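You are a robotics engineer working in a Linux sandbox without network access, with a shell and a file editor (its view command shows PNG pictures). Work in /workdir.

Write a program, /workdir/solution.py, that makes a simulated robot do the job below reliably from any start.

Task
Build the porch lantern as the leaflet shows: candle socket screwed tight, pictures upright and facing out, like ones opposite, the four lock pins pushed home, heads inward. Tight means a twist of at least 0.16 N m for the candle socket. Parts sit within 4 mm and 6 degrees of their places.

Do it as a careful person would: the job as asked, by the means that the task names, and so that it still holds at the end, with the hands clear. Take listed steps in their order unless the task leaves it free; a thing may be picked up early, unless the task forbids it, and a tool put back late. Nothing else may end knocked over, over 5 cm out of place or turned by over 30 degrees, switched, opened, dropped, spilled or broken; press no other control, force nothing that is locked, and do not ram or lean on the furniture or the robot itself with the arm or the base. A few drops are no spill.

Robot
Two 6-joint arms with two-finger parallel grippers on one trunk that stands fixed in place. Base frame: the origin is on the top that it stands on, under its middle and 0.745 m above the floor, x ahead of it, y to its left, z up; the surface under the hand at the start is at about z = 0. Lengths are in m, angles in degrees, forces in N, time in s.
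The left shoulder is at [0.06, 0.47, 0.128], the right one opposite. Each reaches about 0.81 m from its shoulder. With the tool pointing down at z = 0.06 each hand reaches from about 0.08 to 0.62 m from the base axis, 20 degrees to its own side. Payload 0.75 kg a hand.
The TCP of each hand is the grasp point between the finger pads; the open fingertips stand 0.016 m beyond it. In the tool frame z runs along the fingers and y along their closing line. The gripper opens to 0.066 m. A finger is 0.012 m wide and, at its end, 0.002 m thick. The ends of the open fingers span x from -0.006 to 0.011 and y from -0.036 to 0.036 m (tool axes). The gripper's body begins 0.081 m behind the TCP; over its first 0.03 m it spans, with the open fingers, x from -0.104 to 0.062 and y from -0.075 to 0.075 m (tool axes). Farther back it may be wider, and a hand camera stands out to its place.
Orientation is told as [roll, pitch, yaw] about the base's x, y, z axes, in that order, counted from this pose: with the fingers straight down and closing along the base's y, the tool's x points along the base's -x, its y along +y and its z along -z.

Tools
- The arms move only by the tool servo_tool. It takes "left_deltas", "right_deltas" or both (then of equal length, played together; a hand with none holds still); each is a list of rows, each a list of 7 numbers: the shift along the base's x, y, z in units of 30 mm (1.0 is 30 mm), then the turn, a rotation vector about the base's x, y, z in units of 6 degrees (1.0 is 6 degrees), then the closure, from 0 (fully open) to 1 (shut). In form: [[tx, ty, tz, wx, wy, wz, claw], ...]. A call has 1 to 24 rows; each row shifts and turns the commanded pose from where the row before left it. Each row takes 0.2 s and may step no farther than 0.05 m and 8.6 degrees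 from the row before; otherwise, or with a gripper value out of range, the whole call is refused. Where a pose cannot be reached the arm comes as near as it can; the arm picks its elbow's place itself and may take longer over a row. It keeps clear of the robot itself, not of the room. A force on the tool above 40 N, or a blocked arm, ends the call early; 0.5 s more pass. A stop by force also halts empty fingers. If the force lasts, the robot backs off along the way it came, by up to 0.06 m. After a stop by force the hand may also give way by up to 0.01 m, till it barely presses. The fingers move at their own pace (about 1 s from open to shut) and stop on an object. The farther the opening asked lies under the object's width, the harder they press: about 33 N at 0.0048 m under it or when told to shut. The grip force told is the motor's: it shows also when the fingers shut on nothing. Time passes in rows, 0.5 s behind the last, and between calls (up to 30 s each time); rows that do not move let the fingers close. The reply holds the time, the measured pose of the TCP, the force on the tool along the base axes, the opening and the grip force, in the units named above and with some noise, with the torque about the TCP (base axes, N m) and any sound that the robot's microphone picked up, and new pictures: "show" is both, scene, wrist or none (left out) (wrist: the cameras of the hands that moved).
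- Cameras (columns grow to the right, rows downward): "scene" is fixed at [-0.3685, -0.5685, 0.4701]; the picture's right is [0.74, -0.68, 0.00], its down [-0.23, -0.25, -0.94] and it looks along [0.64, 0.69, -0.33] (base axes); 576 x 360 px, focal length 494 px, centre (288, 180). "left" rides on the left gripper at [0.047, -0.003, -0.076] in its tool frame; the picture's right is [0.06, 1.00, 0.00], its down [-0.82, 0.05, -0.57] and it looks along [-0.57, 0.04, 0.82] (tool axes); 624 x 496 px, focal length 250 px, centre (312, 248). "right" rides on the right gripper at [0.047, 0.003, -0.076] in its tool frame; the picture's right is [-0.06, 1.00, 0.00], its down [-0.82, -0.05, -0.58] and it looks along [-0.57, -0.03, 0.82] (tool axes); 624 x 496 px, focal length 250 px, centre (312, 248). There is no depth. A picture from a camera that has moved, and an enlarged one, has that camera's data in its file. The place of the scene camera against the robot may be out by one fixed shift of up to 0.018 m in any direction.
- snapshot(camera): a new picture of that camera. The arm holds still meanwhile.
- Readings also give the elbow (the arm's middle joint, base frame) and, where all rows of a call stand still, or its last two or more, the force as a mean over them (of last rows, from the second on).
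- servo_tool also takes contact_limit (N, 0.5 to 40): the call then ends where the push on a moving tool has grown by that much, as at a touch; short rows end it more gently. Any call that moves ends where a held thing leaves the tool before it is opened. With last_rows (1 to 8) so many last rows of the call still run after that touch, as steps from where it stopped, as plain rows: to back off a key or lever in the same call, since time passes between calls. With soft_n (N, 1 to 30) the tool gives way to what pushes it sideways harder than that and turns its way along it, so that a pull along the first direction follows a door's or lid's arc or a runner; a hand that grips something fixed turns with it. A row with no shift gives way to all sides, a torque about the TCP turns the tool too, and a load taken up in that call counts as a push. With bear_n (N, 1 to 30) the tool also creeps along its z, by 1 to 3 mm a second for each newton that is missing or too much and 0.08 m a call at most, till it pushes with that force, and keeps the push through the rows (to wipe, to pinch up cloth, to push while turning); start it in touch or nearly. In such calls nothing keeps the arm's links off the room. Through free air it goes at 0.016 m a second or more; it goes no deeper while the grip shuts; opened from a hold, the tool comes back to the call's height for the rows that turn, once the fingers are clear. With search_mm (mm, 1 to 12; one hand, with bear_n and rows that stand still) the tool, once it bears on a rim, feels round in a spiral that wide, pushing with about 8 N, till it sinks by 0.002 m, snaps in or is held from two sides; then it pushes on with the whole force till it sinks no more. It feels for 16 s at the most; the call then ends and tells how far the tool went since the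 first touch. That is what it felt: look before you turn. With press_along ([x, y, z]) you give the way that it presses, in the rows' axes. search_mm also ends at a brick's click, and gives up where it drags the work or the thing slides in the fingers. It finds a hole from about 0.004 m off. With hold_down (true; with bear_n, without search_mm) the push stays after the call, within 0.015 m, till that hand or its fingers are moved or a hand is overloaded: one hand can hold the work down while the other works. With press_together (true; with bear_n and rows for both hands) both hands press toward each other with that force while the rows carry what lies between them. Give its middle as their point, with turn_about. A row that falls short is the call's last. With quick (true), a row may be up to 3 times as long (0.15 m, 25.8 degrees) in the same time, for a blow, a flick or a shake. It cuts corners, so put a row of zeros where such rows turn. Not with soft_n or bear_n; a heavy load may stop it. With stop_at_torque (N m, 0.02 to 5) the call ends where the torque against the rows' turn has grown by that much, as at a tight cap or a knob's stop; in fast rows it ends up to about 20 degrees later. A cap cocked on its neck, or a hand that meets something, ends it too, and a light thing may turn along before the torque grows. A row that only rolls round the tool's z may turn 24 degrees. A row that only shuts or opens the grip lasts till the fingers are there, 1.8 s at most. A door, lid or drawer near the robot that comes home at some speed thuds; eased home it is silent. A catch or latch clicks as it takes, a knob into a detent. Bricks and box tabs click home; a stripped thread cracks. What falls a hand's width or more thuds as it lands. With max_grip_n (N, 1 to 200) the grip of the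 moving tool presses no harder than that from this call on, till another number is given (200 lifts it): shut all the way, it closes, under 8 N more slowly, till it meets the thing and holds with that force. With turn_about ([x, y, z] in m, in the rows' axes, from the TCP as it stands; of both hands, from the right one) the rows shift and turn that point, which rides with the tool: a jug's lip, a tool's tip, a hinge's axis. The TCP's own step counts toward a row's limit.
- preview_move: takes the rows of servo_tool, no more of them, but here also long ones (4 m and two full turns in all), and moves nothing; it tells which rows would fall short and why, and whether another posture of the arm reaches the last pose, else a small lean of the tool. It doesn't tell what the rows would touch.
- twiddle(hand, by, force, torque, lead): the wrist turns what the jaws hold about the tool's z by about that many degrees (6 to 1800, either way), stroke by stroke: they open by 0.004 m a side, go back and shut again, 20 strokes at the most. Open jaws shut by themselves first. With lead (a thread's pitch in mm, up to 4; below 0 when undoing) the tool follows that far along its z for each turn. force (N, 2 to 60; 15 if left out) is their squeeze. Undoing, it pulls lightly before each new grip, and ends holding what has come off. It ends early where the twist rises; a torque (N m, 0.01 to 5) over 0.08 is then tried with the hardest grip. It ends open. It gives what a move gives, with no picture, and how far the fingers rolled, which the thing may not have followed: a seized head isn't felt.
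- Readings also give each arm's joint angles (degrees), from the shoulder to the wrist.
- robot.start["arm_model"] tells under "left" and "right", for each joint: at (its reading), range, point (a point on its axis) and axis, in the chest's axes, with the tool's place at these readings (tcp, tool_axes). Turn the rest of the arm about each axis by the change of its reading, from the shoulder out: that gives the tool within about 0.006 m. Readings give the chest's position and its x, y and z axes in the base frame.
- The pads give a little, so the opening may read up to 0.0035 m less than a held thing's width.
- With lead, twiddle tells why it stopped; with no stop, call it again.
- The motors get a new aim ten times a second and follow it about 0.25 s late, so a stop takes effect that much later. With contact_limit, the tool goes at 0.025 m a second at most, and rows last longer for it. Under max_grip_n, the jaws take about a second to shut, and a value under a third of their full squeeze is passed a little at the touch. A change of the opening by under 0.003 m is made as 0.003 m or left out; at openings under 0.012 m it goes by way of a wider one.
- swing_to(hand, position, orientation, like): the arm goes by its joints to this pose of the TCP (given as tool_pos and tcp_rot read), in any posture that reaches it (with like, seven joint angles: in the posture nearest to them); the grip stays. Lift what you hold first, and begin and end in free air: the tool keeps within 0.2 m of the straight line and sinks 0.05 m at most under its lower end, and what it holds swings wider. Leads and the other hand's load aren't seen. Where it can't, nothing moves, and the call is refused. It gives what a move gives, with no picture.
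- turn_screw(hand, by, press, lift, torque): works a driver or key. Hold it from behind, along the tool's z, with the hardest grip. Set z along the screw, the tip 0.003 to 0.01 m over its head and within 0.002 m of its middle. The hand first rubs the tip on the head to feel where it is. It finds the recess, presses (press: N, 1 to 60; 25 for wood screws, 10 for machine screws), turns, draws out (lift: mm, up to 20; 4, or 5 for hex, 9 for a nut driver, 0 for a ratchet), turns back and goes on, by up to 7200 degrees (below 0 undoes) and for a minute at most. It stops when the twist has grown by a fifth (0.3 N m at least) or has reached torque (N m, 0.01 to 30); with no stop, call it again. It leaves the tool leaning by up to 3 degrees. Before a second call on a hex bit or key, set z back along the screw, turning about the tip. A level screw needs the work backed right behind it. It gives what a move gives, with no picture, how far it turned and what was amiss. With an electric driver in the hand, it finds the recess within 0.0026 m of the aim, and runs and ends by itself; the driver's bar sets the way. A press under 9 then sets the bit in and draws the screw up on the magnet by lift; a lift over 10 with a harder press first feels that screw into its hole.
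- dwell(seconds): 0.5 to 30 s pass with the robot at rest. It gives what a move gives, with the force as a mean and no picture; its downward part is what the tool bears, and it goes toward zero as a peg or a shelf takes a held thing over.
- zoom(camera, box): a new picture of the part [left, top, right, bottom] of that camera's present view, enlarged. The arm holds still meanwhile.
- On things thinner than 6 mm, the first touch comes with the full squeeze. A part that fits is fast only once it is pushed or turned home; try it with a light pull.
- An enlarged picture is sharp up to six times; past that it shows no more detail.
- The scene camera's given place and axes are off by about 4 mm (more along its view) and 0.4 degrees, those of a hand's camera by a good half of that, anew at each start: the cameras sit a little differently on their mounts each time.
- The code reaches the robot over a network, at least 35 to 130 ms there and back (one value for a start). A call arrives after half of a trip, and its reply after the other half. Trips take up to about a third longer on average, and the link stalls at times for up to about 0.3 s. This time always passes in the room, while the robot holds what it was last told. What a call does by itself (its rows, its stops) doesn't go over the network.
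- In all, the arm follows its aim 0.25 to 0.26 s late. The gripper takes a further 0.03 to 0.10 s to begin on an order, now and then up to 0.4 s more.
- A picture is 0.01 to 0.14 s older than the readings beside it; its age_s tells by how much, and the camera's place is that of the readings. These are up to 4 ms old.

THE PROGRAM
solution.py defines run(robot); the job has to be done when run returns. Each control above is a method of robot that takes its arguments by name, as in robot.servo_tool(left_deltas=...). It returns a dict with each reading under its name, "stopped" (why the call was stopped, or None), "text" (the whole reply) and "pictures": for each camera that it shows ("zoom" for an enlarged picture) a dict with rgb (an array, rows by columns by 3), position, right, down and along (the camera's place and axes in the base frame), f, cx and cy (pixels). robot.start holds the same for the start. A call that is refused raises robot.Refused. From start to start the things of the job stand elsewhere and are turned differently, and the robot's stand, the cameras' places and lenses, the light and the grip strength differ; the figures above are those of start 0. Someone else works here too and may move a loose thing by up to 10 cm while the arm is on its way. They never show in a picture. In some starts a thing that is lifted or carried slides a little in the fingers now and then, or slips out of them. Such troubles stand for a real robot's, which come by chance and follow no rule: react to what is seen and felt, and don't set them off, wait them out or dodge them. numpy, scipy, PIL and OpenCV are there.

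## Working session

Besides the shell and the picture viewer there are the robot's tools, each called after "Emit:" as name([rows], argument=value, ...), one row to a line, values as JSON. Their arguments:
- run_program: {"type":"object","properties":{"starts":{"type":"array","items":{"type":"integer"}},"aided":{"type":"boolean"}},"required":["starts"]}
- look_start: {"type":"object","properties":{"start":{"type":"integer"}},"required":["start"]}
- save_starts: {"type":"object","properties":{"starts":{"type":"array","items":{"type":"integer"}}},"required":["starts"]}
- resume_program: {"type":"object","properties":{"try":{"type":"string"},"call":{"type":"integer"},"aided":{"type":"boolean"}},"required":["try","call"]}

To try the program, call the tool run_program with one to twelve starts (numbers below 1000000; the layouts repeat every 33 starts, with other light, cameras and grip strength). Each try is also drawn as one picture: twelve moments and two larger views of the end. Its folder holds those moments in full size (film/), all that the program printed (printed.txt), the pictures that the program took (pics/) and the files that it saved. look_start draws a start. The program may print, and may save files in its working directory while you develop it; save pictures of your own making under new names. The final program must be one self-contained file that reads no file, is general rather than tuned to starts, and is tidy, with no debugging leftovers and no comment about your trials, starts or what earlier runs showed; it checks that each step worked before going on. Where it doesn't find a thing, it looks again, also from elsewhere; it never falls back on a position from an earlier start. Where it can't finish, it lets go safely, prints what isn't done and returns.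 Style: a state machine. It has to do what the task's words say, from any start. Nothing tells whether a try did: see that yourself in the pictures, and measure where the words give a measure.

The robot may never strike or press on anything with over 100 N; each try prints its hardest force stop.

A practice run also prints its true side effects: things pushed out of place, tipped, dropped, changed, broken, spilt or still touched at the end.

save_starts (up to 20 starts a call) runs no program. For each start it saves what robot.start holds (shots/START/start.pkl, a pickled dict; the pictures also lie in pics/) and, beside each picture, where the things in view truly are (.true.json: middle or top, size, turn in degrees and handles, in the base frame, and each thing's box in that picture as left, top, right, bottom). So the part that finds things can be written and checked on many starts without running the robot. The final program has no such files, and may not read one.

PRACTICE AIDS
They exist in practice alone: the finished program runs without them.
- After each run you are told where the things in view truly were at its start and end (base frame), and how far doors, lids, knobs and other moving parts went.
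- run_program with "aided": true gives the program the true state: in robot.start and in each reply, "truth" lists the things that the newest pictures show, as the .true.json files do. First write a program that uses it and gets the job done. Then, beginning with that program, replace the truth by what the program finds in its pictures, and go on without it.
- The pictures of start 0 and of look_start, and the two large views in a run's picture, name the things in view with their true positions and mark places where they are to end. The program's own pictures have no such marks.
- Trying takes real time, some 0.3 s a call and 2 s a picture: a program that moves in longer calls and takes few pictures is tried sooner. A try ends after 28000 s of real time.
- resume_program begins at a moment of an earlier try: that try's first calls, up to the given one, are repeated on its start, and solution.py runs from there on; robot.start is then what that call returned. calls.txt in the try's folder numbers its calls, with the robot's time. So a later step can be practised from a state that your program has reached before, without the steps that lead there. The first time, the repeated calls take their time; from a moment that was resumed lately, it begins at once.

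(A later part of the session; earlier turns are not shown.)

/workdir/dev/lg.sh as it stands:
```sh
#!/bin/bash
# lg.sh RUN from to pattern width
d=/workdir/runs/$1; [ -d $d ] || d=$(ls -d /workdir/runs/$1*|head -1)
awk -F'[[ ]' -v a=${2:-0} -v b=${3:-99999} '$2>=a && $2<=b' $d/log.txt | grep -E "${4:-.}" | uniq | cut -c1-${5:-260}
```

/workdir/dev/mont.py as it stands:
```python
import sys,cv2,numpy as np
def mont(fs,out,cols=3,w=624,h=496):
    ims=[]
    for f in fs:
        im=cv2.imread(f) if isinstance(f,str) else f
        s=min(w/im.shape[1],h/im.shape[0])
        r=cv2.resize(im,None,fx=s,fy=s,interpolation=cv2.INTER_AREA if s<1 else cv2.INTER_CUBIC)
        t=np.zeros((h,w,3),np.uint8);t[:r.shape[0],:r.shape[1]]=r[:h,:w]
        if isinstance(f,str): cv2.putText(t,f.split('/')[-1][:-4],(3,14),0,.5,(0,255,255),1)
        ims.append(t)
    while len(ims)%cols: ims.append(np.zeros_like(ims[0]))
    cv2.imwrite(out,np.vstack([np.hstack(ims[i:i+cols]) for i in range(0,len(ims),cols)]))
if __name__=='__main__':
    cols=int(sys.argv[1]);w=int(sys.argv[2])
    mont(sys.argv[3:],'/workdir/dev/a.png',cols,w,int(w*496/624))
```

View /workdir/dev/a.png

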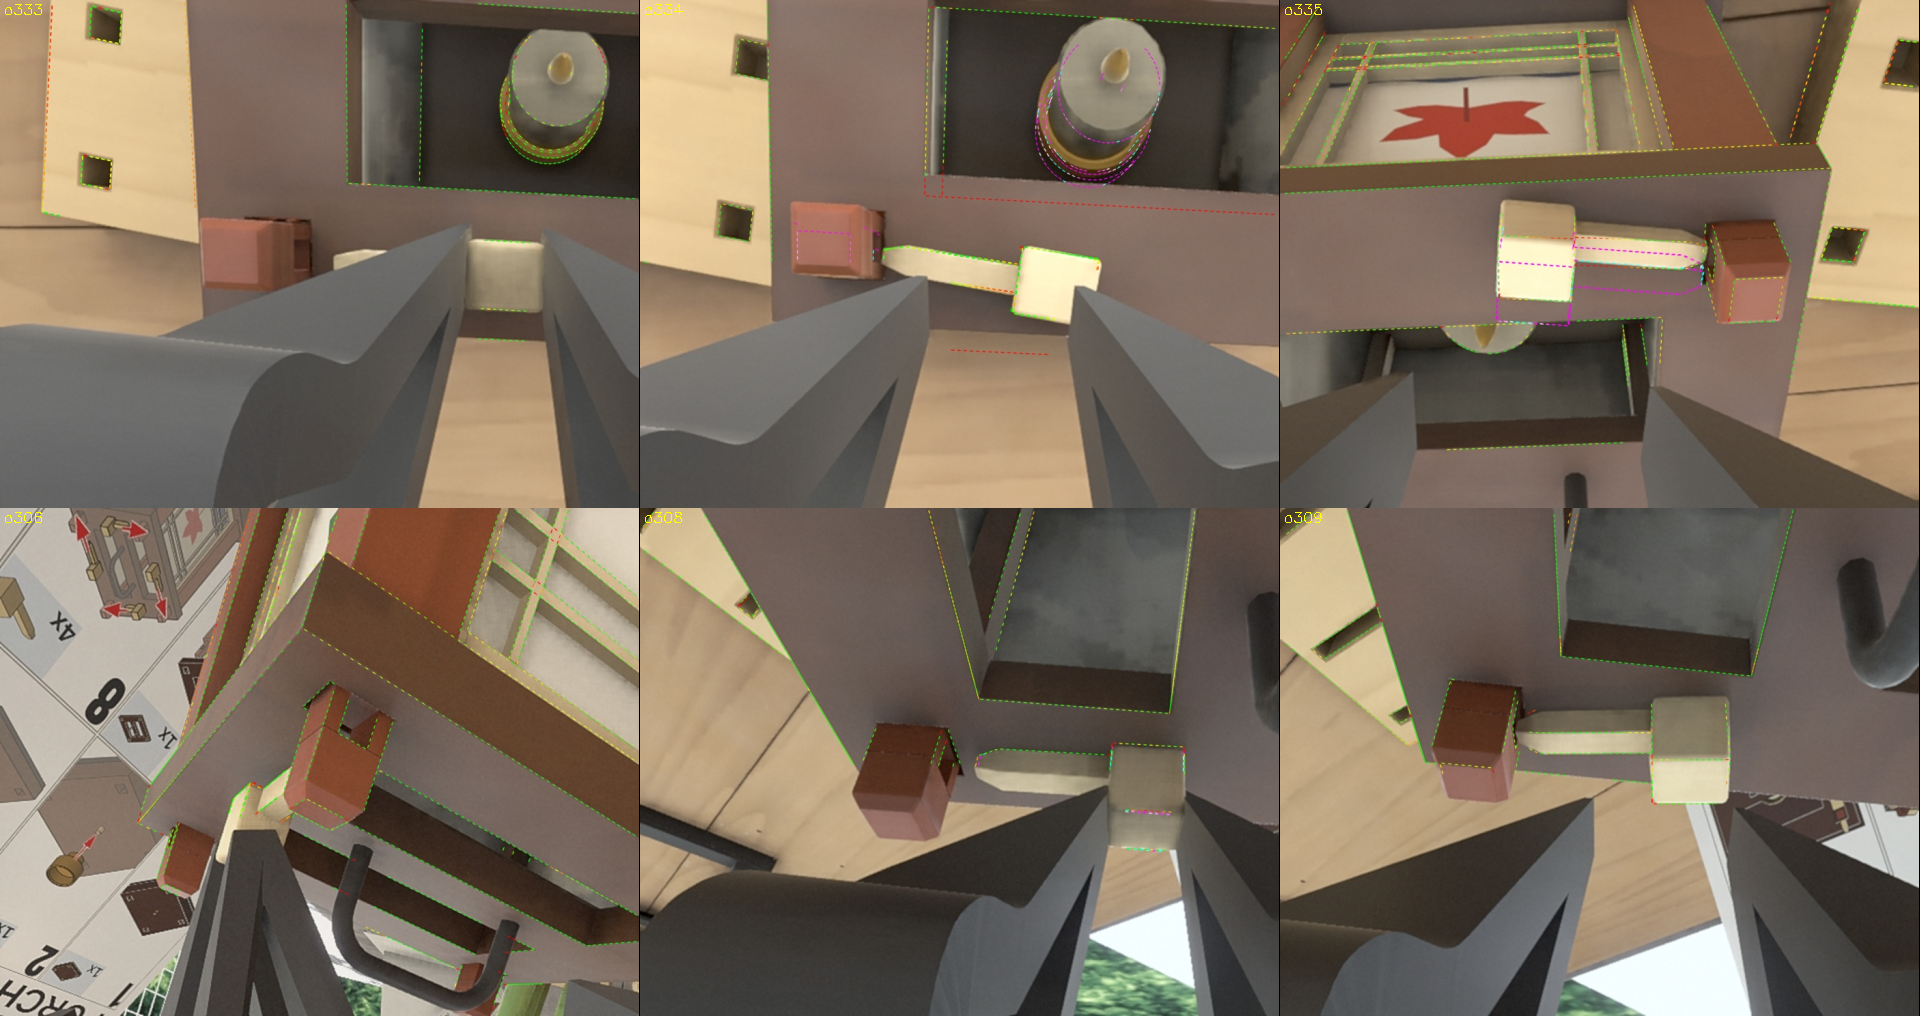

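```bash
cd /workdir && P="^\S+ \S+ \S+ (FAILED|PLAN|MOVE|SEATED| adv| grip| doubt|STOP)"; dev/lg.sh 039_start338 535 600 "$P" 330 ; echo; dev/lg.sh 039_start338 775 905 "$P|\] o1(59|6[0-1])" 480;  echo; dev/lg.sh 039_start338 1255 1275 "$P|\] o24[2-4]" 330
```

```text
[541 p111 918s]  adv l left 0.1 (lat|left|F) 1.2|37.9|3 2.4|34.4|4 1.9|30.4|2 1.3|27.6|6 0.2|23.4|8 0.3|19.9|7 0.4|15.1|8 0.3|9.6|5 0.4|4.6|8 0.6|0.1|7 rot [0.1 0.1 0.1] w 21.1
[549 p113 938s]  doubt 0.31 miss [[-1.1, -0.1, 12.8]] inhand [ 1.2  1.1  0.4  0.4 -0.2  0.3]
[550 p114 938s]  doubt 0.26 miss [[-1.2, -0.1, 13.4]] inhand [ 1.1  1.1  0.8  0.4 -0.1  0.3]
[552 p114 942s]  adv l left -1.1 (lat|left|F) 3.2|4.1|5 2.7|-1.1|6 rot [-0.  -0.1  0. ] w 21.1
[553 p115 942s]  doubt 0.23 miss [[0.4, 0.1, 9.0]] inhand [ 1.2  1.1  0.7  0.4 -0.1  0.3]
[567 p115 957s]  adv l left 5.2 (lat|left|F) 2.3|15.0|6 0.7|12.5|5 0.7|11.3|6 0.8|8.6|6 0.6|8.5|5 0.4|6.0|6 0.3|5.6|7 2.4|4.7|-6 2.3|5.0|-6 1.0|5.5|-6 0.5|6.2|-5 0.7|5.5|-4 0.8|5.4|3 2.2|5.2|9 rot [-0.5 -0.4  0. ] w 21.1
[567 p115 957s]  doubt 0.35 miss [[1.4, -1.6, -1.8]] inhand [ 1.2  1.1  0.7  0.4 -0.1  0.3]
[567 p115 957s] FAILED insert the post did not go in
[570 p115 960s]  adv l left 0.1 (lat|left|F) 1.1|9.3|7 1.5|0.1|4 rot [-0.4 -0.2  0.6] w 21.1
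[571 p115 961s] PLAN 0.6 post3 left grip68 lean0 [ -2.   0. 136.] -> [265.  23.  34.] short0 2s
[574 p116 964s]  doubt 0.28 miss [[-2.2, 0.1, 18.7]] inhand [0.1 2.3 0.5 0.9 0.4 0.3]
[575 p117 964s]  doubt 0.26 miss [[-2.4, 0.2, 19.0]] inhand [-0.1  2.3  0.7  1.   0.5  0.4]
[578 p117 969s]  adv l left -2.3 (lat|left|F) 0.4|7.5|2 2.5|6.1|5 1.4|-2.3|5 rot [0.5 0.5 0.2] w 21.1
[579 p118 969s]  doubt 0.21 miss [[-1.4, 0.2, 7.6]] inhand [-0.   2.3  0.7  0.9  0.5  0.3]
[584 p118 975s]  adv l left -0.3 (lat|left|F) 1.6|12.6|4 3.2|7.8|5 2.1|4.9|6 2.0|1.8|4 2.0|-0.3|5 rot [ 0.6  0.1 -0.2] w 21.1
[584 p118 975s]  doubt 0.31 miss [[1.7, 0.9, -7.3]] inhand [-0.   2.3  0.7  0.9  0.5  0.3]
[589 p118 980s]  adv l left 4.4 (lat|left|F) 1.9|13.5|4 2.1|8.5|3 2.1|4.4|4 2.1|4.4|8 1.7|4.4|10 rot [-0.1 -0.2 -0.4] w 21.1
[591 p118 982s]  grip l 30.0 -> 30.1 0.1 shift [ 0.  -0.   0.2]
[595 p118 986s]  adv l left 1.1 (lat|left|F) 0.9|20.8|6 0.6|14.5|5 0.5|4.9|6 0.1|1.1|5 rot [-0.2 -0.1  0.3] w 30.1
[596 p119 986s] SEATED post3 [-0.  -0.1 -0.  -0.1 -0.1 -0.5] dd 0.62 fast True base [327.5  81.3] -1.8
[596 p119 986s] PLAN 0.8 post1 left grip102 lean0 [ -0.  -2. 136.] -> [389. 139.  34.] short0 2s
[596 p119 986s] MOVE post1 left grip102 lean0 [ -0.  -2. 136.] -> [389. 139.  34.] short0
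[597 p119 990s]  grip l 36.0 -> 35.8 0.1 shift [1.6 0.2 0.3]

[778 p150 1284s]  doubt 0.56 miss [[-0.4, -0.5, 45.9], [2.4, -0.5, 45.9]] inhand [-1.3  1.3  1.6  0.3  0.2 -0.5]
[779 p151 1284s]  doubt 1.05 miss [[-0.5, -0.6, 46.1], [2.4, -0.6, 46.3]] inhand [-1.2  1.2  1.9  0.2  0.1 -0.5]
[780 p152 1284s]  doubt 0.84 miss [[-0.3, -0.5, 46.0], [2.8, -0.5, 46.3]] inhand [-1.3  1.5  1.8  0.4  0.1 -0.4]
[784 p153 1298s]  doubt 0.28 miss [[-1.6, -0.8, 48.7], [2.8, -0.7, 48.4]] inhand [-1.3  0.9  1.9  0.3  0.2  0.2]
[785 p154 1298s]  doubt 1.58 miss [[-1.8, -0.7, 48.8], [3.0, -0.6, 48.5]] inhand [-1.4  0.9  2.   0.4  0.2  0.4]
[786 p155 1298s]  doubt 1.57 miss [[-1.7, -0.5, 48.9], [2.7, -0.4, 48.4]] inhand [-1.5  0.8  2.1  0.3  0.3  0.2]
[790 p156 1311s]  doubt 0.26 miss [[-1.7, -1.1, 49.5], [2.7, -0.9, 49.2]] inhand [-1.1  0.8  1.6  0.3  0.1  0.2]
[791 p157 1311s]  doubt 0.24 miss [[-1.7, -1.1, 49.5], [2.7, -0.9, 49.2]] inhand [-1.1  0.8  1.6  0.3  0.1  0.2]
[792 p158 1311s]  doubt 0.24 miss [[-1.7, -1.1, 49.5], [2.7, -0.9, 49.2]] inhand [-1.1  0.8  1.6  0.3  0.1  0.3]
[799 p158 1322s]  adv r left 0.8 (lat|left|F) 2.0|18.8|9 1.7|12.8|9 1.6|10.1|9 1.1|7.6|9 1.3|5.0|9 0.6|3.5|9 0.5|0.8|8 rot [-0.1 -0.1 -0. ] w 3.8
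[805 p158 1328s]  adv r left 0.9 (lat|left|F) 0.6|13.9|7 1.1|11.0|6 0.7|9.5|7 1.3|5.3|7 1.7|1.5|7 0.3|0.9|7 rot [ 0.  -0.1  0.3] w 3.8
[806 p159 1328s] o159 right z1.7 Gbase 369 0.90 s0.9 0.3|base 25 0.92 s0.5 0.3|post0 78 0.86 s0.6 0.3|panel0 555 0.51 s2.5 0.5|panel0 554 0.92 s5.2 1.2|panel0 559 0.93 s1.4 1.5 JUMP|frame 136 0.89 s0.8 0.4|post1 265 0.91 s0.4 0.1|postholder 100 0.78 s1.2 0.3|pin1 20 0.70 s0.5 0.1|pin2 25 0.69 s0.5 0.1|pin2 23 0.76 s0.6 0.4 JUMP|pin3 33 0.62 s0.4 0.1
[806 p159 1328s]  doubt 2.73 miss [[3.9, -1.3, 10.2], [-0.3, -0.8, 10.2]] inhand [-1.   2.5  1.5  0.2  0.1 -2.4]
[807 p160 1328s] o160 right z4.4 Gbase 162 0.80 s0.4 0.1|post0 162 0.80 s0.5 0.1|panel0 969 0.98 s1.3 0.3|frame 176 0.85 s0.8 0.1|postholder 111 0.54 s2.4 0.3|pin2 61 0.70 s1.8 0.5|pin3 60 0.64 s0.5 0.1
[807 p160 1328s]  doubt 2.63 miss [[4.0, -1.1, 10.4], [-0.3, -0.6, 10.3]] inhand [-1.4  2.6  1.5  0.2  0.1 -2.4]
[808 p161 1328s] o161 left z1.5 Gbase 560 0.79 s1.7 0.3|Gpanelholder 371 0.68 s1.3 0.3|base 18 0.92 s0.3 0.1|post0 92 0.62 s1.1 0.2|post3 198 0.87 s0.9 0.1|panel0 652 0.60 s1.1 1.3|panelholder 49 0.78 s0.5 0.1|post1 55 0.75 s0.6 0.1|post2 148 0.88 s0.3 0.0|panel1 172 0.73 s0.8 0.2|panel2 79 0.62 s1.4 0.2|panel3 57 0.62 s0.5 0.1|candle 37 0.62 s0.7 0.1
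[808 p161 1328s]  doubt 0.23 miss [[4.0, -0.3, 11.9], [-0.3, 0.3, 11.0]] inhand [-2.2  2.6  2.6  0.1  0.5 -2.4]
[827 p161 1351s]  adv r left 0.0 (lat|left|F) 2.3|21.1|1 3.6|19.1|-7 3.1|20.0|-6 1.5|19.4|-6 1.8|17.9|-6 2.1|18.3|2 1.7|17.6|6 0.6|11.9|-2 1.0|11.7|2 0.8|12.2|5 1.4|9.0|6 2.5|7.8|9 1.2|5.7|10 1.3|5.5|8 0.5|3.8|9 0.5|3.4|10 0.6|2.3|10 0.9|1.0|9 1.3|0.0|11 rot [ 0.6 -0.2 -0. ] w 3.8
[827 p161 1351s]  doubt 0.42 miss [[0.9, -1.2, -6.4], [0.8, -0.9, -7.6]] inhand [-2.2  2.6  2.6  0.1  0.5 -2.4]
[843 p161 1367s]  adv r left 25.7 (lat|left|F) 1.8|74.7|11 2.2|73.0|12 3.6|69.3|12 4.3|61.7|11 4.2|56.6|10 4.7|51.8|10 4.5|45.3|10 4.0|42.2|11 3.2|39.1|11 3.3|36.8|13 2.8|34.1|14 3.0|33.3|12 3.7|31.7|15 3.4|29.6|15 4.2|26.6|19 2.8|25.7|17 rot [ 1.8 -0.7 -0.7] w 3.8
[843 p161 1367s] FAILED press the panel does not run in its grooves
[865 p161 1390s]  adv r left 0.7 (lat|left|F) 2.7|97.6|2 3.9|92.6|4 3.6|88.7|4 3.0|83.7|3 1.4|79.6|3 1.3|76.7|4 4.8|71.6|6 5.6|63.3|7 4.1|60.1|6 2.4|51.9|5 1.8|47.3|6 1.9|43.6|7 1.1|34.7|7 0.3|28.7|8 1.0|24.0|6 1.8|18.8|8 1.2|13.7|9 0.7|8.5|8 0.9|3.7|9 0.4|0.7|9 rot [0.1 0.  0.2] w 3.8
[865 p161 1390s] PLAN 3.4 panel0 right grip188 lean45 [ 52.  -0. 139.] -> [267.  83.  34.] short56 8s
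[871 p162 1408s]  doubt 3.66 miss [[-0.9, 1.4, 49.2], [-1.0, 1.8, 47.1]] inhand [-4.6  2.3  3.3 -0.   1.4 -2.6]
[872 p163 1408s]  doubt 3.40 miss [[-0.6, 0.9, 50.2], [-0.0, 1.3, 47.3]] inhand [-5.9  2.5  3.7 -0.   1.9 -2.6]
[873 p164 1408s]  doubt 3.39 miss [[-0.4, 0.6, 50.3], [1.3, 0.9, 47.4]] inhand [-6.   2.4  3.7 -0.   1.9 -2.6]
[874 p165 1408s]  doubt 3.39 miss [[-0.4, 0.5, 50.3], [1.5, 0.8, 47.4]] inhand [-6.   2.4  3.7 -0.   1.9 -2.6]
[875 p166 1408s]  doubt 3.39 miss [[-0.4, 0.5, 50.3], [1.5, 0.8, 47.4]] inhand [-6.   2.4  3.7 -0.   1.9 -2.6]
[879 p167 1420s]  doubt 0.58 miss [[-3.6, 7.7, 58.4], [1.7, 8.3, 49.1]] inhand [-11.8   1.3   7.1   0.2   5.2  -0.8]
[880 p168 1420s]  doubt 0.54 miss [[-3.8, 7.7, 58.3], [1.6, 8.3, 49.1]] inhand [-11.8   1.1   7.1   0.2   5.1  -0.8]
[881 p169 1420s]  doubt 0.51 miss [[-3.7, 7.7, 58.2], [1.7, 8.2, 49.0]] inhand [-11.8   1.2   7.    0.2   5.1  -0.8]
[886 p170 1440s]  doubt 0.25 miss [[-5.1, 8.2, 57.8], [2.0, 8.8, 48.6]] inhand [-11.7   0.6   7.1   0.2   5.1   0.1]
[887 p171 1440s]  doubt 0.22 miss [[-5.2, 8.2, 57.7], [1.9, 8.8, 48.7]] inhand [-11.8   0.5   7.1   0.1   5.1   0.1]
[894 p171 1449s]  adv r left -0.4 (lat|left|F) 2.4|24.9|-8 1.3|22.7|-11 0.7|20.4|-11 1.3|19.4|7 1.0|14.4|8 0.7|4.0|10 0.7|-0.4|10 rot [-0.8  0.4  0.1] w 3.8
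[900 p171 1455s]  adv r left -2.1 (lat|left|F) 0.9|12.8|9 2.3|9.8|9 0.9|7.2|9 1.1|3.9|8 0.3|3.1|8 0.6|-2.1|8 rot [-0.3  0.1  0.1] w 3.8
[901 p172 1455s]  doubt 2.60 miss [[4.9, -1.8, 6.9], [0.2, -1.1, 7.5]] inhand [-11.6   2.7   7.1   0.    5.1  -2.5]
[902 p173 1455s]  doubt 2.52 miss [[5.0, -1.7, 7.1], [0.2, -1.0, 7.6]] inhand [-11.8   2.7   7.2   0.    5.1  -2.6]
[903 p174 1455s]  doubt 2.52 miss [[5.0, -1.7, 7.1], [0.2, -1.0, 7.6]] inhand [-11.8   2.7   7.2   0.    5.1  -2.6]
[904 p175 1455s]  doubt 12.05 miss [[-3.7, -1.6, 6.8], [-0.3, -1.3, 7.7]] inhand [-11.5  -1.8   7.    0.1   4.9   1.9]
[905 p176 1455s]  doubt 11.82 miss [[-3.8, -0.8, 7.5], [-0.2, -0.6, 7.8]] inhand [-12.2  -1.9   7.5   0.2   5.2   1.9]

[1255 p242 2012s] o242 right z1.5 Gbase 795 0.61 s1.2 0.2|base 78 0.74 s0.2 0.1|panel2 399 0.92 s0.7 1.1|post0 54 0.88 s0.2 0.0|post3 91 0.84 s0.4 0.1|panel0 459 0.52 s2.6 0.2|postholder 21 0.49 s1.6 BAD 0.5|postholder 22 0.58 s0.8 0.9|postholder 22 0.58 s0.4 1.0 JUMP|candle 32 0.68 s0.7 0.2
[1256 p243 2012s] o243 scene z6.0 Gbase 287 0.87 s0.5 0.2|frame 24 0.93 s0.3 0.0|post1 89 0.86 s0.2 0.0|panel1 182 0.89 s0.6 0.0|pin2 36 0.65 s0.8 0.2|pin3 42 0.66 s0.3 0.0
[1256 p243 2012s] MOVE panel2 left grip188 lean45 [ 52.  -0. 139.] -> None short0
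[1257 p243 2016s]  grip l 19.0 -> 18.9 0.1 shift [-0.2  0.1  0. ]
[1260 p244 2021s] o244 left z2.0 Gbase 459 0.65 s1.9 0.7|Gbase 463 0.72 s1.9 1.5|Gbase 465 0.72 s1.5 1.6 JUMP|panel2 196 0.21 s0.9 BAD 1.4|panel2 194 0.56 s5.4 3.8|panel2 277 0.70 s2.1 10.4 JUMP|panelholder 240 0.86 s2.4 2.0|post3 199 0.90 s0.8 0.1|panel0 227 0.75 s1.8 0.4|panel1 25 0.85 s1.7 0.6|pin0 39 0.65 s1.7 0.6
[1260 p244 2021s] FAILED approach the panel does not stand as planned
[1262 p244 2024s] PLAN 5.3 panel2 right grip136 lean-24 [-23.   0. 140.] -> [180.   0. 100.] short0 THEN panel2 left grip188 lean45 [ 52.  -0. 139.] -> None short0 5s
[1268 p246 2037s] MOVE panel2 left grip188 lean45 [ 52.  -0. 139.] -> None short0
[1269 p246 2040s]  grip l 19.0 -> 18.9 0.1 shift [-0.3  0.1  0.6]
```

```bash
cd /workdir && P="^\S+ \S+ \S+ (FAILED|PLAN|MOVE|SEATED| adv| grip| doubt|STOP)"; dev/lg.sh 039_start362 1060 1160 "$P" 400 ; echo; dev/lg.sh 039_start362 60 215 "fit panel|fit rack|FAILED|base \[" 200 | sed -E 's/base \[.*(panel0.*panel3[^;]*).*/\1/' | head -70
```

```text
[1064 p225 1715s]  adv r left -0.3 (lat|left|F) 0.8|33.4|5 1.2|33.2|7 2.4|29.9|8 1.5|24.4|7 1.6|18.9|8 0.2|13.7|7 0.4|9.7|8 1.0|4.8|6 0.6|-0.3|8 rot [0.3 0.2 0.1] w 4.0
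[1070 p227 1734s]  doubt 2.01 miss [[0.0, -2.4, 41.7], [-0.2, -2.4, 42.8]] inhand [-0.8 -0.1  1.3  0.2  0.8  0.1]
[1071 p228 1734s]  doubt 1.85 miss [[0.2, -2.0, 41.9], [-0.1, -1.9, 43.2]] inhand [-1.1 -0.2  1.5  0.1  0.6  0.1]
[1072 p229 1734s]  doubt 1.82 miss [[0.2, -2.0, 41.9], [-0.1, -1.8, 43.4]] inhand [-1.1 -0.2  1.5  0.1  0.6  0.1]
[1073 p230 1734s]  doubt 1.81 miss [[0.3, -1.9, 41.9], [-0.1, -1.8, 43.4]] inhand [-1.2 -0.2  1.6  0.1  0.5  0.1]
[1076 p231 1742s]  doubt 0.56 miss [[1.1, -2.0, 41.4], [0.7, -1.7, 43.6]] inhand [ 0.   0.6  0.6  0.4  0.1 -0.1]
[1077 p232 1742s]  doubt 0.53 miss [[1.1, -1.9, 41.5], [0.6, -1.6, 43.6]] inhand [ 0.   0.5  0.6  0.3  0.1 -0.2]
[1078 p233 1742s]  doubt 0.48 miss [[1.0, -1.9, 41.4], [0.6, -1.6, 43.5]] inhand [ 0.   0.5  0.5  0.3  0.1 -0.2]
[1082 p234 1758s]  doubt 0.23 miss [[0.8, -1.2, 40.9], [0.7, -1.2, 43.0]] inhand [ 0.1  0.3  0.6  0.2  0.1 -0. ]
[1084 p234 1762s]  adv r left -5.0 (lat|left|F) 2.9|6.9|5 1.5|-5.0|6 rot [-1.3  0.7 -0.2] w 4.0
[1088 p234 1766s]  adv r left -0.4 (lat|left|F) 0.6|9.5|5 2.5|6.0|5 1.4|2.9|5 1.5|-0.4|3 rot [-0.  -0.  -0.1] w 4.0
[1089 p235 1766s]  doubt 0.47 miss [[-0.7, 0.4, 9.1], [-0.9, 0.5, 9.0]] inhand [ 0.3 -0.1  0.5  0.2  0.   0.1]
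[1103 p235 1780s]  adv r left 10.5 (lat|left|F) 2.1|15.1|3 1.7|13.6|3 0.6|12.3|3 1.2|10.9|3 0.7|11.8|2 0.3|10.9|4 1.1|10.7|4 1.3|10.6|4 1.4|9.7|-1 1.4|8.9|0 1.3|8.9|2 0.4|9.8|2 0.5|10.4|3 1.1|10.5|4 rot [ 0.8 -0.3  0. ] w 4.0
[1103 p235 1780s]  doubt 0.55 miss [[-0.0, 1.1, 4.2], [-0.1, 1.0, 2.8]] inhand [ 0.3 -0.1  0.5  0.2  0.   0.1]
[1103 p235 1780s] FAILED insert the panel did not go in
[1113 p235 1789s]  adv r left -0.1 (lat|left|F) 1.0|37.8|5 1.0|30.4|6 1.1|23.9|6 0.6|19.3|6 1.0|14.5|5 1.3|10.9|7 0.7|4.7|8 0.3|-0.1|8 rot [ 0.1 -0.   0. ] w 4.0
[1113 p235 1789s] PLAN 4.4 panel2 right grip156 lean72 [ 26.  -0. 137.] -> [412. 138.  34.] short56 2s
[1119 p236 1800s]  doubt 3.25 miss [[-2.9, -3.3, 45.4], [-3.2, -3.1, 47.4]] inhand [ 3.1 -0.3  2.3  0.1 -0.9  0.1]
[1120 p237 1800s]  doubt 2.52 miss [[-3.7, -3.7, 44.8], [-3.9, -3.6, 47.3]] inhand [ 4.  -0.3  2.   0.1 -1.2  0.1]
[1121 p238 1800s]  doubt 2.45 miss [[-3.8, -3.8, 44.7], [-4.1, -3.6, 47.3]] inhand [ 4.1 -0.3  1.9  0.1 -1.2  0.1]
[1122 p239 1800s]  doubt 2.43 miss [[-3.8, -3.9, 44.6], [-4.1, -3.6, 47.4]] inhand [ 4.2 -0.3  1.9  0.1 -1.2  0.1]
[1125 p240 1808s]  doubt 0.58 miss [[0.5, -0.5, 45.6], [-0.2, 0.1, 46.1]] inhand [ 0.2  0.3  1.1  0.2 -0.1 -0.3]
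[1126 p241 1808s]  doubt 0.56 miss [[0.4, -0.5, 45.6], [-0.2, 0.1, 46.1]] inhand [ 0.2  0.2  1.1  0.2 -0.1 -0.3]
[1127 p242 1808s]  doubt 0.53 miss [[0.5, -0.5, 45.6], [-0.2, 0.2, 46.1]] inhand [ 0.2  0.2  1.1  0.2 -0.1 -0.4]
[1131 p243 1819s]  doubt 0.24 miss [[0.7, -0.4, 44.8], [0.3, 0.1, 45.5]] inhand [ 0.2  0.2  1.   0.2 -0.1 -0.1]
[1132 p244 1819s]  doubt 0.22 miss [[0.6, -0.3, 44.9], [0.3, 0.1, 45.5]] inhand [ 0.2  0.2  1.   0.2 -0.1 -0.1]
[1135 p244 1823s]  adv r left -1.5 (lat|left|F) 0.8|18.2|6 1.1|7.5|6 0.5|-1.5|5 rot [-1.1  0.6 -0.1] w 4.0
[1139 p244 1827s]  adv r left 0.7 (lat|left|F) 1.2|8.2|6 0.8|5.4|4 1.0|3.0|4 1.0|0.7|5 rot [-0.3  0.  -0.1] w 4.0
[1140 p245 1827s]  doubt 0.43 miss [[-0.0, -1.6, 10.0], [-0.1, -1.3, 10.2]] inhand [ 0.2 -0.1  0.9  0.2 -0.1  0. ]
[1150 p245 1837s]  adv r left -0.1 (lat|left|F) 1.2|18.9|4 1.4|17.2|5 2.0|16.5|4 1.6|12.7|4 0.7|10.3|3 1.0|7.8|3 0.8|6.6|3 1.4|3.7|3 2.0|2.1|3 1.6|-0.1|2 rot [-0.1  0.1  0.1] w 4.0
[1150 p245 1837s]  doubt 0.51 miss [[-1.6, 0.3, -7.2], [-1.5, 0.2, -7.0]] inhand [ 0.2 -0.1  0.9  0.2 -0.1  0. ]

[60 p15 134s] right fit panel0 116 0.77 s1.1 4.1
[61 p16 134s] right fit panel1 82 0.57 s2.7 15.1
[62 p17 134s] right fit panel1 102 0.96 s4.2 25.6
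[63 p18 134s] right fit panel2 120 0.74 s0.8 2.2
[64 p19 134s] right fit panel2 114 0.36 s1.1 BAD 1.4
[74 p27 149s] right fit panel2 112 0.27 s1.6 BAD 3.8
[100 p43 193s] right fit panel2 110 0.66 s1.3 1.6
[101 p44 193s] right fit panel2 108 0.93 s1.8 6.6
[102 p45 193s] right fit panel3 129 0.53 s1.9 10.1
[108 p49 204s] right fit panel3 96 0.73 s1.8 7.1
[123 p55 238s] right fit panel3 159 0.95 s1.0 1.7
[128 p57 249s] right fit panel2 148 0.93 s2.5 6.0
[148 p61 299s] right fit panel2 55 0.19 s1.3 BAD 6.8
[149 p62 299s] right fit panel2 44 0.58 s1.6 10.4
[154 p64 310s] right fit panel2 23 0.43 s1.2 BAD 2.0
[155 p65 310s] right fit panel2 34 0.48 s1.0 BAD 2.0
[159 p67 320s] right fit panel2 121 0.94 s1.3 4.0
[163 p69 329s] right fit panel2 147 0.94 s1.3 2.7
[167 p71 338s] right fit panel2 59 0.10 s0.3 BAD 0.9
[168 p72 338s] right fit panel2 40 0.25 s2.8 BAD 22.0
[172 p74 348s] right fit panel2 158 0.95 s1.4 2.2
[177 p76 358s] right fit panel2 128 0.51 s2.8 2.7
[178 p77 358s] right fit panel2 94 0.49 s1.9 10.2
[185 p79 374s] left fit panel2 111 0.14 s0.8 BAD 2.0
[186 p80 374s] left fit panel2 103 0.14 s0.5 BAD 2.1
[186 p80 374s] base [455  96  21] 45; frame [452 535  22] 127; socket [160 104  13] -4; candle [ 276 -168   37] -2; postholder [409 335  16] 79; panelholder ???; leaflet [678 143 132] 0; post0 [434 29
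[186 p80 374s] FAILED survey the panel was not found
[194 p82 391s] right fit panel0 112 0.61 s2.8 4.1
[195 p83 391s] right fit panel0 62 0.66 s2.2 12.9
[196 p84 391s] right fit panel0 109 0.61 s1.7 2.5
[200 p86 399s] right fit panel0 158 0.50 s0.5 1.0
[201 p87 399s] right fit panel0 130 0.94 s3.6 13.9
[206 p90 405s] right fit panel2 138 0.30 s1.6 BAD 3.0
```

```bash
cd /workdir && python dev/mont.py 3 640 runs/039_start338/o150.jpg runs/039_start338/o159.jpg runs/039_start338/o160.jpg runs/039_start338/o161.jpg runs/039_start338/o175.jpg runs/039_start338/o177.jpg; P="^\S+ \S+ \S+ (FAILED|PLAN|MOVE|SEATED| adv| grip| doubt|STOP)"; dev/lg.sh 039_start338 760 781 "MOVE|\] o1" 330; dev/lg.sh 039_start338 900 990 "$P|\] o1[78]" 400 | head -40
```

```text
[764 p144 1258s] o144 right z1.7 Gbase 160 0.88 s1.0 0.3|Gpanelholder 1267 0.69 s2.5 0.7|base 99 0.90 s0.6 0.3|panel0 582 0.84 s0.5 0.3|panelholder 82 0.67 s1.2 0.2|post3 29 0.87 s0.5 0.1|panel1 580 0.65 s1.3 0.2|panel2 507 0.74 s1.7 0.2|pin0 11 0.79 s1.2 0.3
[769 p145 1270s] o145 right z1.7 Gbase 268 0.87 s1.8 1.2|post0 62 0.80 s0.9 0.7|panel0 560 0.95 s1.2 0.3|frame 147 0.87 s0.9 0.7|post1 205 0.91 s1.4 0.5|postholder 106 0.70 s0.9 0.2|pin1 16 0.64 s0.8 0.1|pin2 26 0.55 s0.3 0.1|pin3 33 0.60 s0.5 0.1
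[770 p146 1270s] o146 right z4.4 Gbase 115 0.71 s0.5 0.2|post0 114 0.70 s0.6 0.1|panel0 989 0.98 s0.7 0.3|frame 154 0.86 s0.4 0.1|postholder 117 0.52 s3.8 0.5|pin2 63 0.60 s0.9 0.1|pin3 68 0.66 s0.8 0.1
[771 p147 1270s] o147 scene z4.8 Gbase 162 0.87 s0.8 0.1|post1 85 0.83 s0.2 0.1|post2 77 0.91 s0.7 0.2
[772 p148 1270s] o148 scene z6.0 Gbase 239 0.89 s0.6 0.0|post1 140 0.87 s0.3 0.1|post2 98 0.93 s0.4 0.1|pin2 47 0.70 s0.7 0.1
[773 p149 1270s] o149 scene z6.0 Gbase 395 0.89 s0.6 0.0|post1 198 0.85 s0.3 0.0|post2 183 0.95 s0.3 0.1|pin2 47 0.64 s0.3 0.0
[778 p150 1284s] o150 left z1.4 Gbase 544 0.73 s1.8 0.9|Gpanelholder 150 0.63 s1.3 0.8|post0 115 0.86 s1.3 0.9|post3 98 0.84 s0.5 0.2|panel0 684 0.63 s3.9 1.3|panel0 682 0.76 s4.2 1.7|panel0 683 0.78 s1.5 1.8 JUMP|post1 166 0.60 s0.6 0.1|post2 161 0.74 s0.6 0.2|panel1 26 0.57 s1.5 0.7|panel2 51 0.69 s0.6 0.2|panel3 71 0.57 s0.7 
[779 p151 1284s] o151 left z3.3 Gbase 643 0.85 s0.7 0.1|post0 262 0.90 s0.5 0.1|panel0 235 0.71 s1.2 0.2|panel0 233 0.77 s0.5 0.4 JUMP|post1 376 0.82 s0.5 0.1|pin1 12 0.84 s1.4 0.4
[780 p152 1284s] o152 left z3.3 Gbase 707 0.87 s1.3 0.1|post3 265 0.88 s0.6 0.1|panel0 154 0.78 s0.5 0.4|post2 424 0.89 s1.0 0.1|candle 18 0.82 s0.7 0.1
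[900 p171 1455s]  adv r left -2.1 (lat|left|F) 0.9|12.8|9 2.3|9.8|9 0.9|7.2|9 1.1|3.9|8 0.3|3.1|8 0.6|-2.1|8 rot [-0.3  0.1  0.1] w 3.8
[901 p172 1455s] o172 right z1.6 Gbase 416 0.90 s1.3 0.5|base 41 0.95 s0.3 0.1|post0 86 0.90 s0.9 0.2|panel0 508 0.61 s3.2 0.6|panel0 508 0.92 s5.3 1.5|panel0 503 0.93 s1.4 1.7 JUMP|frame 96 0.85 s0.5 0.2|post1 254 0.92 s1.3 0.2|postholder 85 0.83 s1.0 0.2|candle 18 0.73 s1.1 0.2|pin1 20 0.78 s0.6 0.1|pin2 29 0.64 s0.6 0.0|pin3 32 0.59 s0.5 0.1
[901 p172 1455s]  doubt 2.60 miss [[4.9, -1.8, 6.9], [0.2, -1.1, 7.5]] inhand [-11.6   2.7   7.1   0.    5.1  -2.5]
[902 p173 1455s] o173 right z4.5 Gbase 166 0.79 s0.4 0.1|post0 166 0.79 s0.5 0.1|panel0 971 0.98 s0.8 0.2|frame 155 0.87 s0.8 0.1|postholder 117 0.59 s1.3 0.1|pin2 70 0.69 s0.9 0.1|pin3 41 0.64 s0.7 0.1
[902 p173 1455s]  doubt 2.52 miss [[5.0, -1.7, 7.1], [0.2, -1.0, 7.6]] inhand [-11.8   2.7   7.2   0.    5.1  -2.6]
[903 p174 1455s] o174 left z2.7 Gbase 387 0.75 s1.4 0.3|Gpanelholder 689 0.69 s1.2 0.2|post0 104 0.83 s0.7 0.1|post3 82 0.77 s1.9 0.4|panel0 478 0.26 s2.9 BAD 1.1|panelholder 16 0.52 s0.2 BAD 0.0|post1 23 0.90 s1.1 0.2|post2 163 0.81 s1.2 0.3|panel1 346 0.71 s0.9 0.1|panel2 212 0.72 s1.4 0.2|panel3 97 0.63 s1.2 0.2
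[903 p174 1455s]  doubt 2.52 miss [[5.0, -1.7, 7.1], [0.2, -1.0, 7.6]] inhand [-11.8   2.7   7.2   0.    5.1  -2.6]
[904 p175 1455s] o175 left z4.8 Gbase 460 0.82 s0.9 0.1|Gpanelholder 1172 0.74 s0.9 0.1|post0 263 0.86 s0.5 0.1|post3 183 0.78 s1.0 0.1|panel0 157 0.27 s1.1 BAD 1.7|panel0 138 0.64 s4.2 5.4|panel0 136 0.66 s2.3 6.1 JUMP|panelholder 151 0.44 s1.7 BAD 0.2|panel1 617 0.84 s1.2 0.1|panel2 328 0.82 s1.3 0.1|panel3 22 0.74 s0.6 0.1|pin0 22 0.81 s0.6 0.1
[904 p175 1455s]  doubt 12.05 miss [[-3.7, -1.6, 6.8], [-0.3, -1.3, 7.7]] inhand [-11.5  -1.8   7.    0.1   4.9   1.9]
[905 p176 1455s] o176 left z6.0 Gbase 353 0.74 s0.7 0.1|Gpanelholder 725 0.83 s0.9 0.2|post0 152 0.89 s0.5 0.1|post3 199 0.63 s0.7 0.1|panel0 444 0.75 s0.4 1.0|panel1 640 0.86 s0.8 0.1|panel2 60 0.82 s1.2 0.1
[905 p176 1455s]  doubt 11.82 miss [[-3.8, -0.8, 7.5], [-0.2, -0.6, 7.8]] inhand [-12.2  -1.9   7.5   0.2   5.2   1.9]
[910 p177 1478s] o177 left z1.6 Gbase 556 0.80 s1.0 0.3|Gpanelholder 86 0.64 s0.5 0.5|post0 95 0.86 s0.7 0.4|post3 194 0.89 s0.8 0.3|panel0 588 0.67 s3.9 1.6|panel0 586 0.73 s3.0 2.3|panel0 586 0.73 s1.1 2.4 JUMP|post1 73 0.61 s0.5 0.1|post2 175 0.80 s0.3 0.1|panel2 25 0.68 s0.6 0.3|panel3 39 0.59 s0.4 0.1|candle 20 0.72 s0.6 0.1
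[910 p177 1478s]  doubt 0.65 miss [[-1.6, -1.5, 11.3], [-0.1, -1.2, 11.1]] inhand [-11.5   0.1   7.6   0.3   5.1   0.9]
[911 p178 1478s] o178 left z3.1 Gbase 615 0.85 s1.3 0.1|post0 298 0.89 s0.6 0.1|panel0 342 0.65 s1.5 0.3|post1 221 0.80 s0.7 0.1|post2 33 0.88 s0.3 0.0|candle 54 0.78 s0.9 0.1
[911 p178 1478s]  doubt 0.58 miss [[-1.3, -1.5, 11.4], [-0.0, -1.2, 11.1]] inhand [-11.5   0.3   7.7   0.3   5.1   0.7]
[912 p179 1478s] o179 left z3.8 Gbase 551 0.87 s0.5 0.1|Gpanelholder 120 0.87 s0.6 0.2|post3 321 0.88 s0.5 0.1|panel0 397 0.75 s1.0 0.1|post2 232 0.87 s0.1 0.0|panel2 38 0.93 s0.4 0.1|panel3 72 0.88 s0.4 0.1
[912 p179 1478s]  doubt 0.55 miss [[-1.3, -1.5, 11.4], [-0.0, -1.2, 11.1]] inhand [-11.5   0.3   7.7   0.3   5.2   0.8]
[923 p179 1492s]  adv r left 0.0 (lat|left|F) 1.6|19.1|5 2.5|20.3|8 2.6|18.5|1 0.4|15.5|5 1.4|11.2|7 0.7|10.6|7 0.7|8.7|7 0.9|6.7|7 0.9|5.5|6 2.2|1.6|7 2.4|0.0|7 rot [-0.   0.1  0.4] w 3.8
[923 p179 1492s]  doubt 0.62 miss [[-1.8, 1.4, -7.0], [-1.1, 1.8, -7.0]] inhand [-11.5   0.3   7.7   0.3   5.2   0.8]
[939 p179 1509s]  adv r left -0.4 (lat|left|F) 1.7|68.7|6 1.6|62.4|7 1.2|58.3|6 1.8|52.8|6 1.5|48.7|5 2.3|44.3|5 2.0|39.0|5 2.2|33.5|4 2.3|28.5|5 2.9|23.6|5 2.7|19.7|4 2.0|15.1|3 1.9|10.0|3 2.5|4.8|4 2.3|2.4|4 2.8|-0.4|3 rot [0.  0.1 0.8] w 3.8
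[940 p180 1509s] o180 right z1.7 Gbase 659 0.77 s3.2 1.1|base 69 0.77 s0.8 0.3|post0 16 0.59 s1.6 0.4|post3 179 0.76 s1.6 0.4|panel0 11 0.46 s0.3 BAD 0.1|post1 206 0.94 s1.8 0.5|postholder 64 0.82 s0.7 0.2|candle 58 0.58 s2.1 0.4|socket 117 0.81 s0.5 0.1|pin1 23 0.57 s0.9 0.2|pin2 12 0.58 s0.7 BAD 0.2|pin3 33 0.64 s1.0 0.3
[941 p181 1509s] o181 left z1.8 Gbase 290 0.83 s3.7 0.9|Gpanelholder 403 0.75 s0.6 0.0|post0 108 0.81 s2.2 0.4|post3 179 0.87 s2.7 0.5|panel0 691 0.76 s2.5 0.6|panelholder 74 0.79 s0.9 0.2|panel1 200 0.82 s0.8 0.1|panel2 64 0.68 s0.3 0.0|panel3 54 0.55 s0.8 0.1
[943 p181 1513s]  grip r 13.0 -> 12.8 0.1 shift [ 0.  -0.   0.1]
[949 p181 1519s]  adv r left -0.9 (lat|left|F) 2.4|24.5|6 1.4|20.7|7 0.9|14.0|7 1.2|9.6|6 2.0|2.7|6 2.0|-0.9|7 rot [ 0.1 -0.1  0.1] w 12.8
[950 p182 1519s] o182 right z2.1 Gbase 941 0.78 s0.6 0.4|base 48 0.95 s0.4 0.3|panel0 106 0.73 s0.7 8.4|frame 31 0.82 s0.8 0.5|post0 70 0.87 s1.4 0.5|post1 268 0.95 s0.7 0.3|post3 195 0.77 s0.6 0.1|postholder 92 0.76 s0.9 0.2|candle 66 0.52 s1.0 0.2|socket 146 0.80 s0.5 0.1|pin1 22 0.60 s1.1 0.2|pin1 19 0.71 s0.8 0.9|pin1 19 0.71 s0.4 1.0 JUMP|pin2 22 0.55 s0.9 0.2|pin3 39 0.57 s0.5 0.1
[951 p183 1519s] o183 scene z5.2 Gbase 570 0.91 s1.8 0.3|base 51 0.86 s1.2 0.2|post1 261 0.92 s0.7 0.1|post2 218 0.94 s1.2 0.2|socket 24 0.74 s1.1 0.1|pin2 37 0.67 s0.2 0.0|pin3 33 0.65 s0.5 0.1
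[952 p183 1523s]  grip r 66.0 -> 65.6 0.1 shift [-0.7 -0.5  0.4]
[955 p184 1528s] o184 right z2.2 Gbase 1054 0.76 s1.0 0.2|panel0 70 0.77 s3.1 8.1|post0 264 0.92 s0.9 0.5|post2 124 0.80 s0.7 0.2|post3 360 0.81 s1.3 0.3|postholder 33 0.82 s0.5 0.2|candle 69 0.55 s1.4 0.3|socket 122 0.84 s0.5 0.1|pin2 31 0.61 s0.7 0.2
[955 p184 1528s] SEATED panel0 [-0.1 -0.5  0.3 -0.   0.   0.2] dd 0.23 fast True base [325.1  82.5] -3.2
[955 p184 1528s] PLAN 5.3 panel3 right grip133 lean-16 [-39.   0. 141.] -> [180.   0. 100.] short0 THEN panel3 left grip188 lean45 [ 52.  -0. 139.] -> None short0 6s
[955 p184 1528s] MOVE panel3 right grip133 lean-16 [-39.   0. 141.] -> [180.   0. 100.] short0 THEN panel3 left grip188 lean45 [ 52.  -0. 139.] -> None short0
[959 p184 1545s]  grip r 19.0 -> 18.9 0.1 shift [-0.   0.3  0.4]
[963 p185 1553s] o185 right z1.9 Gpanelholder 938 0.59 s4.2 0.4|panel3 664 0.67 s3.6 0.5|panel3 664 0.70 s1.1 0.6|panel3 665 0.70 s0.7 0.6 JUMP|panelholder 99 0.64 s1.1 0.3|panel2 119 0.53 s0.8 0.2
[968 p185 1560s]  adv r left 0.2 (lat|left|F) 4.0|18.4|9 2.6|9.4|10 0.5|5.9|10 0.4|2.8|9 0.6|0.2|9 rot [-0.3  0.   0.1] w 18.9
[969 p185 1561s]  grip r 0.0 -> 3.8 32.5 shift [-1.4 -0.8  1. ]
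[970 p186 1561s] o186 right z1.7 Gpanelholder 131 0.60 s1.1 0.4|panel3 534 0.95 s2.8 2.5|panelholder 87 0.78 s1.5 0.5|panel2 45 0.58 s0.3 0.1
[976 p186 1568s]  adv r left -1.1 (lat|left|F) 0.3|28.8|6 0.4|22.5|5 0.8|17.7|7 0.8|11.7|6 1.2|4.8|6 1.0|-1.1|7 rot [ 0.6 -0.5 -0.1] w 3.8
[977 p187 1568s] o187 right z1.7 Gpanelholder 236 0.67 s1.0 0.3|panel3 606 0.96 s0.1 0.0|panelholder 108 0.46 s0.8 BAD 0.3|panel2 117 0.86 s0.7 0.2
[982 p188 1584s] o188 right z1.7 Gbase 686 0.70 s1.5 0.7|base 132 0.81 s0.4 0.3|panel3 355 0.84 s0.7 0.9|post0 11 0.84 s0.1 0.0|post3 122 0.91 s0.7 0.1|panel0 376 0.64 s1.2 0.6
[983 p189 1584s] o189 scene z6.0 Gbase 349 0.86 s1.0 0.1|frame 33 0.98 s0.2 0.0|post1 249 0.93 s0.5 0.0|candle 31 0.65 s1.6 0.2|socket 49 0.78 s0.6 0.1|pin2 37 0.65 s0.6 0.1|pin3 42 0.73 s0.6 0.1
```

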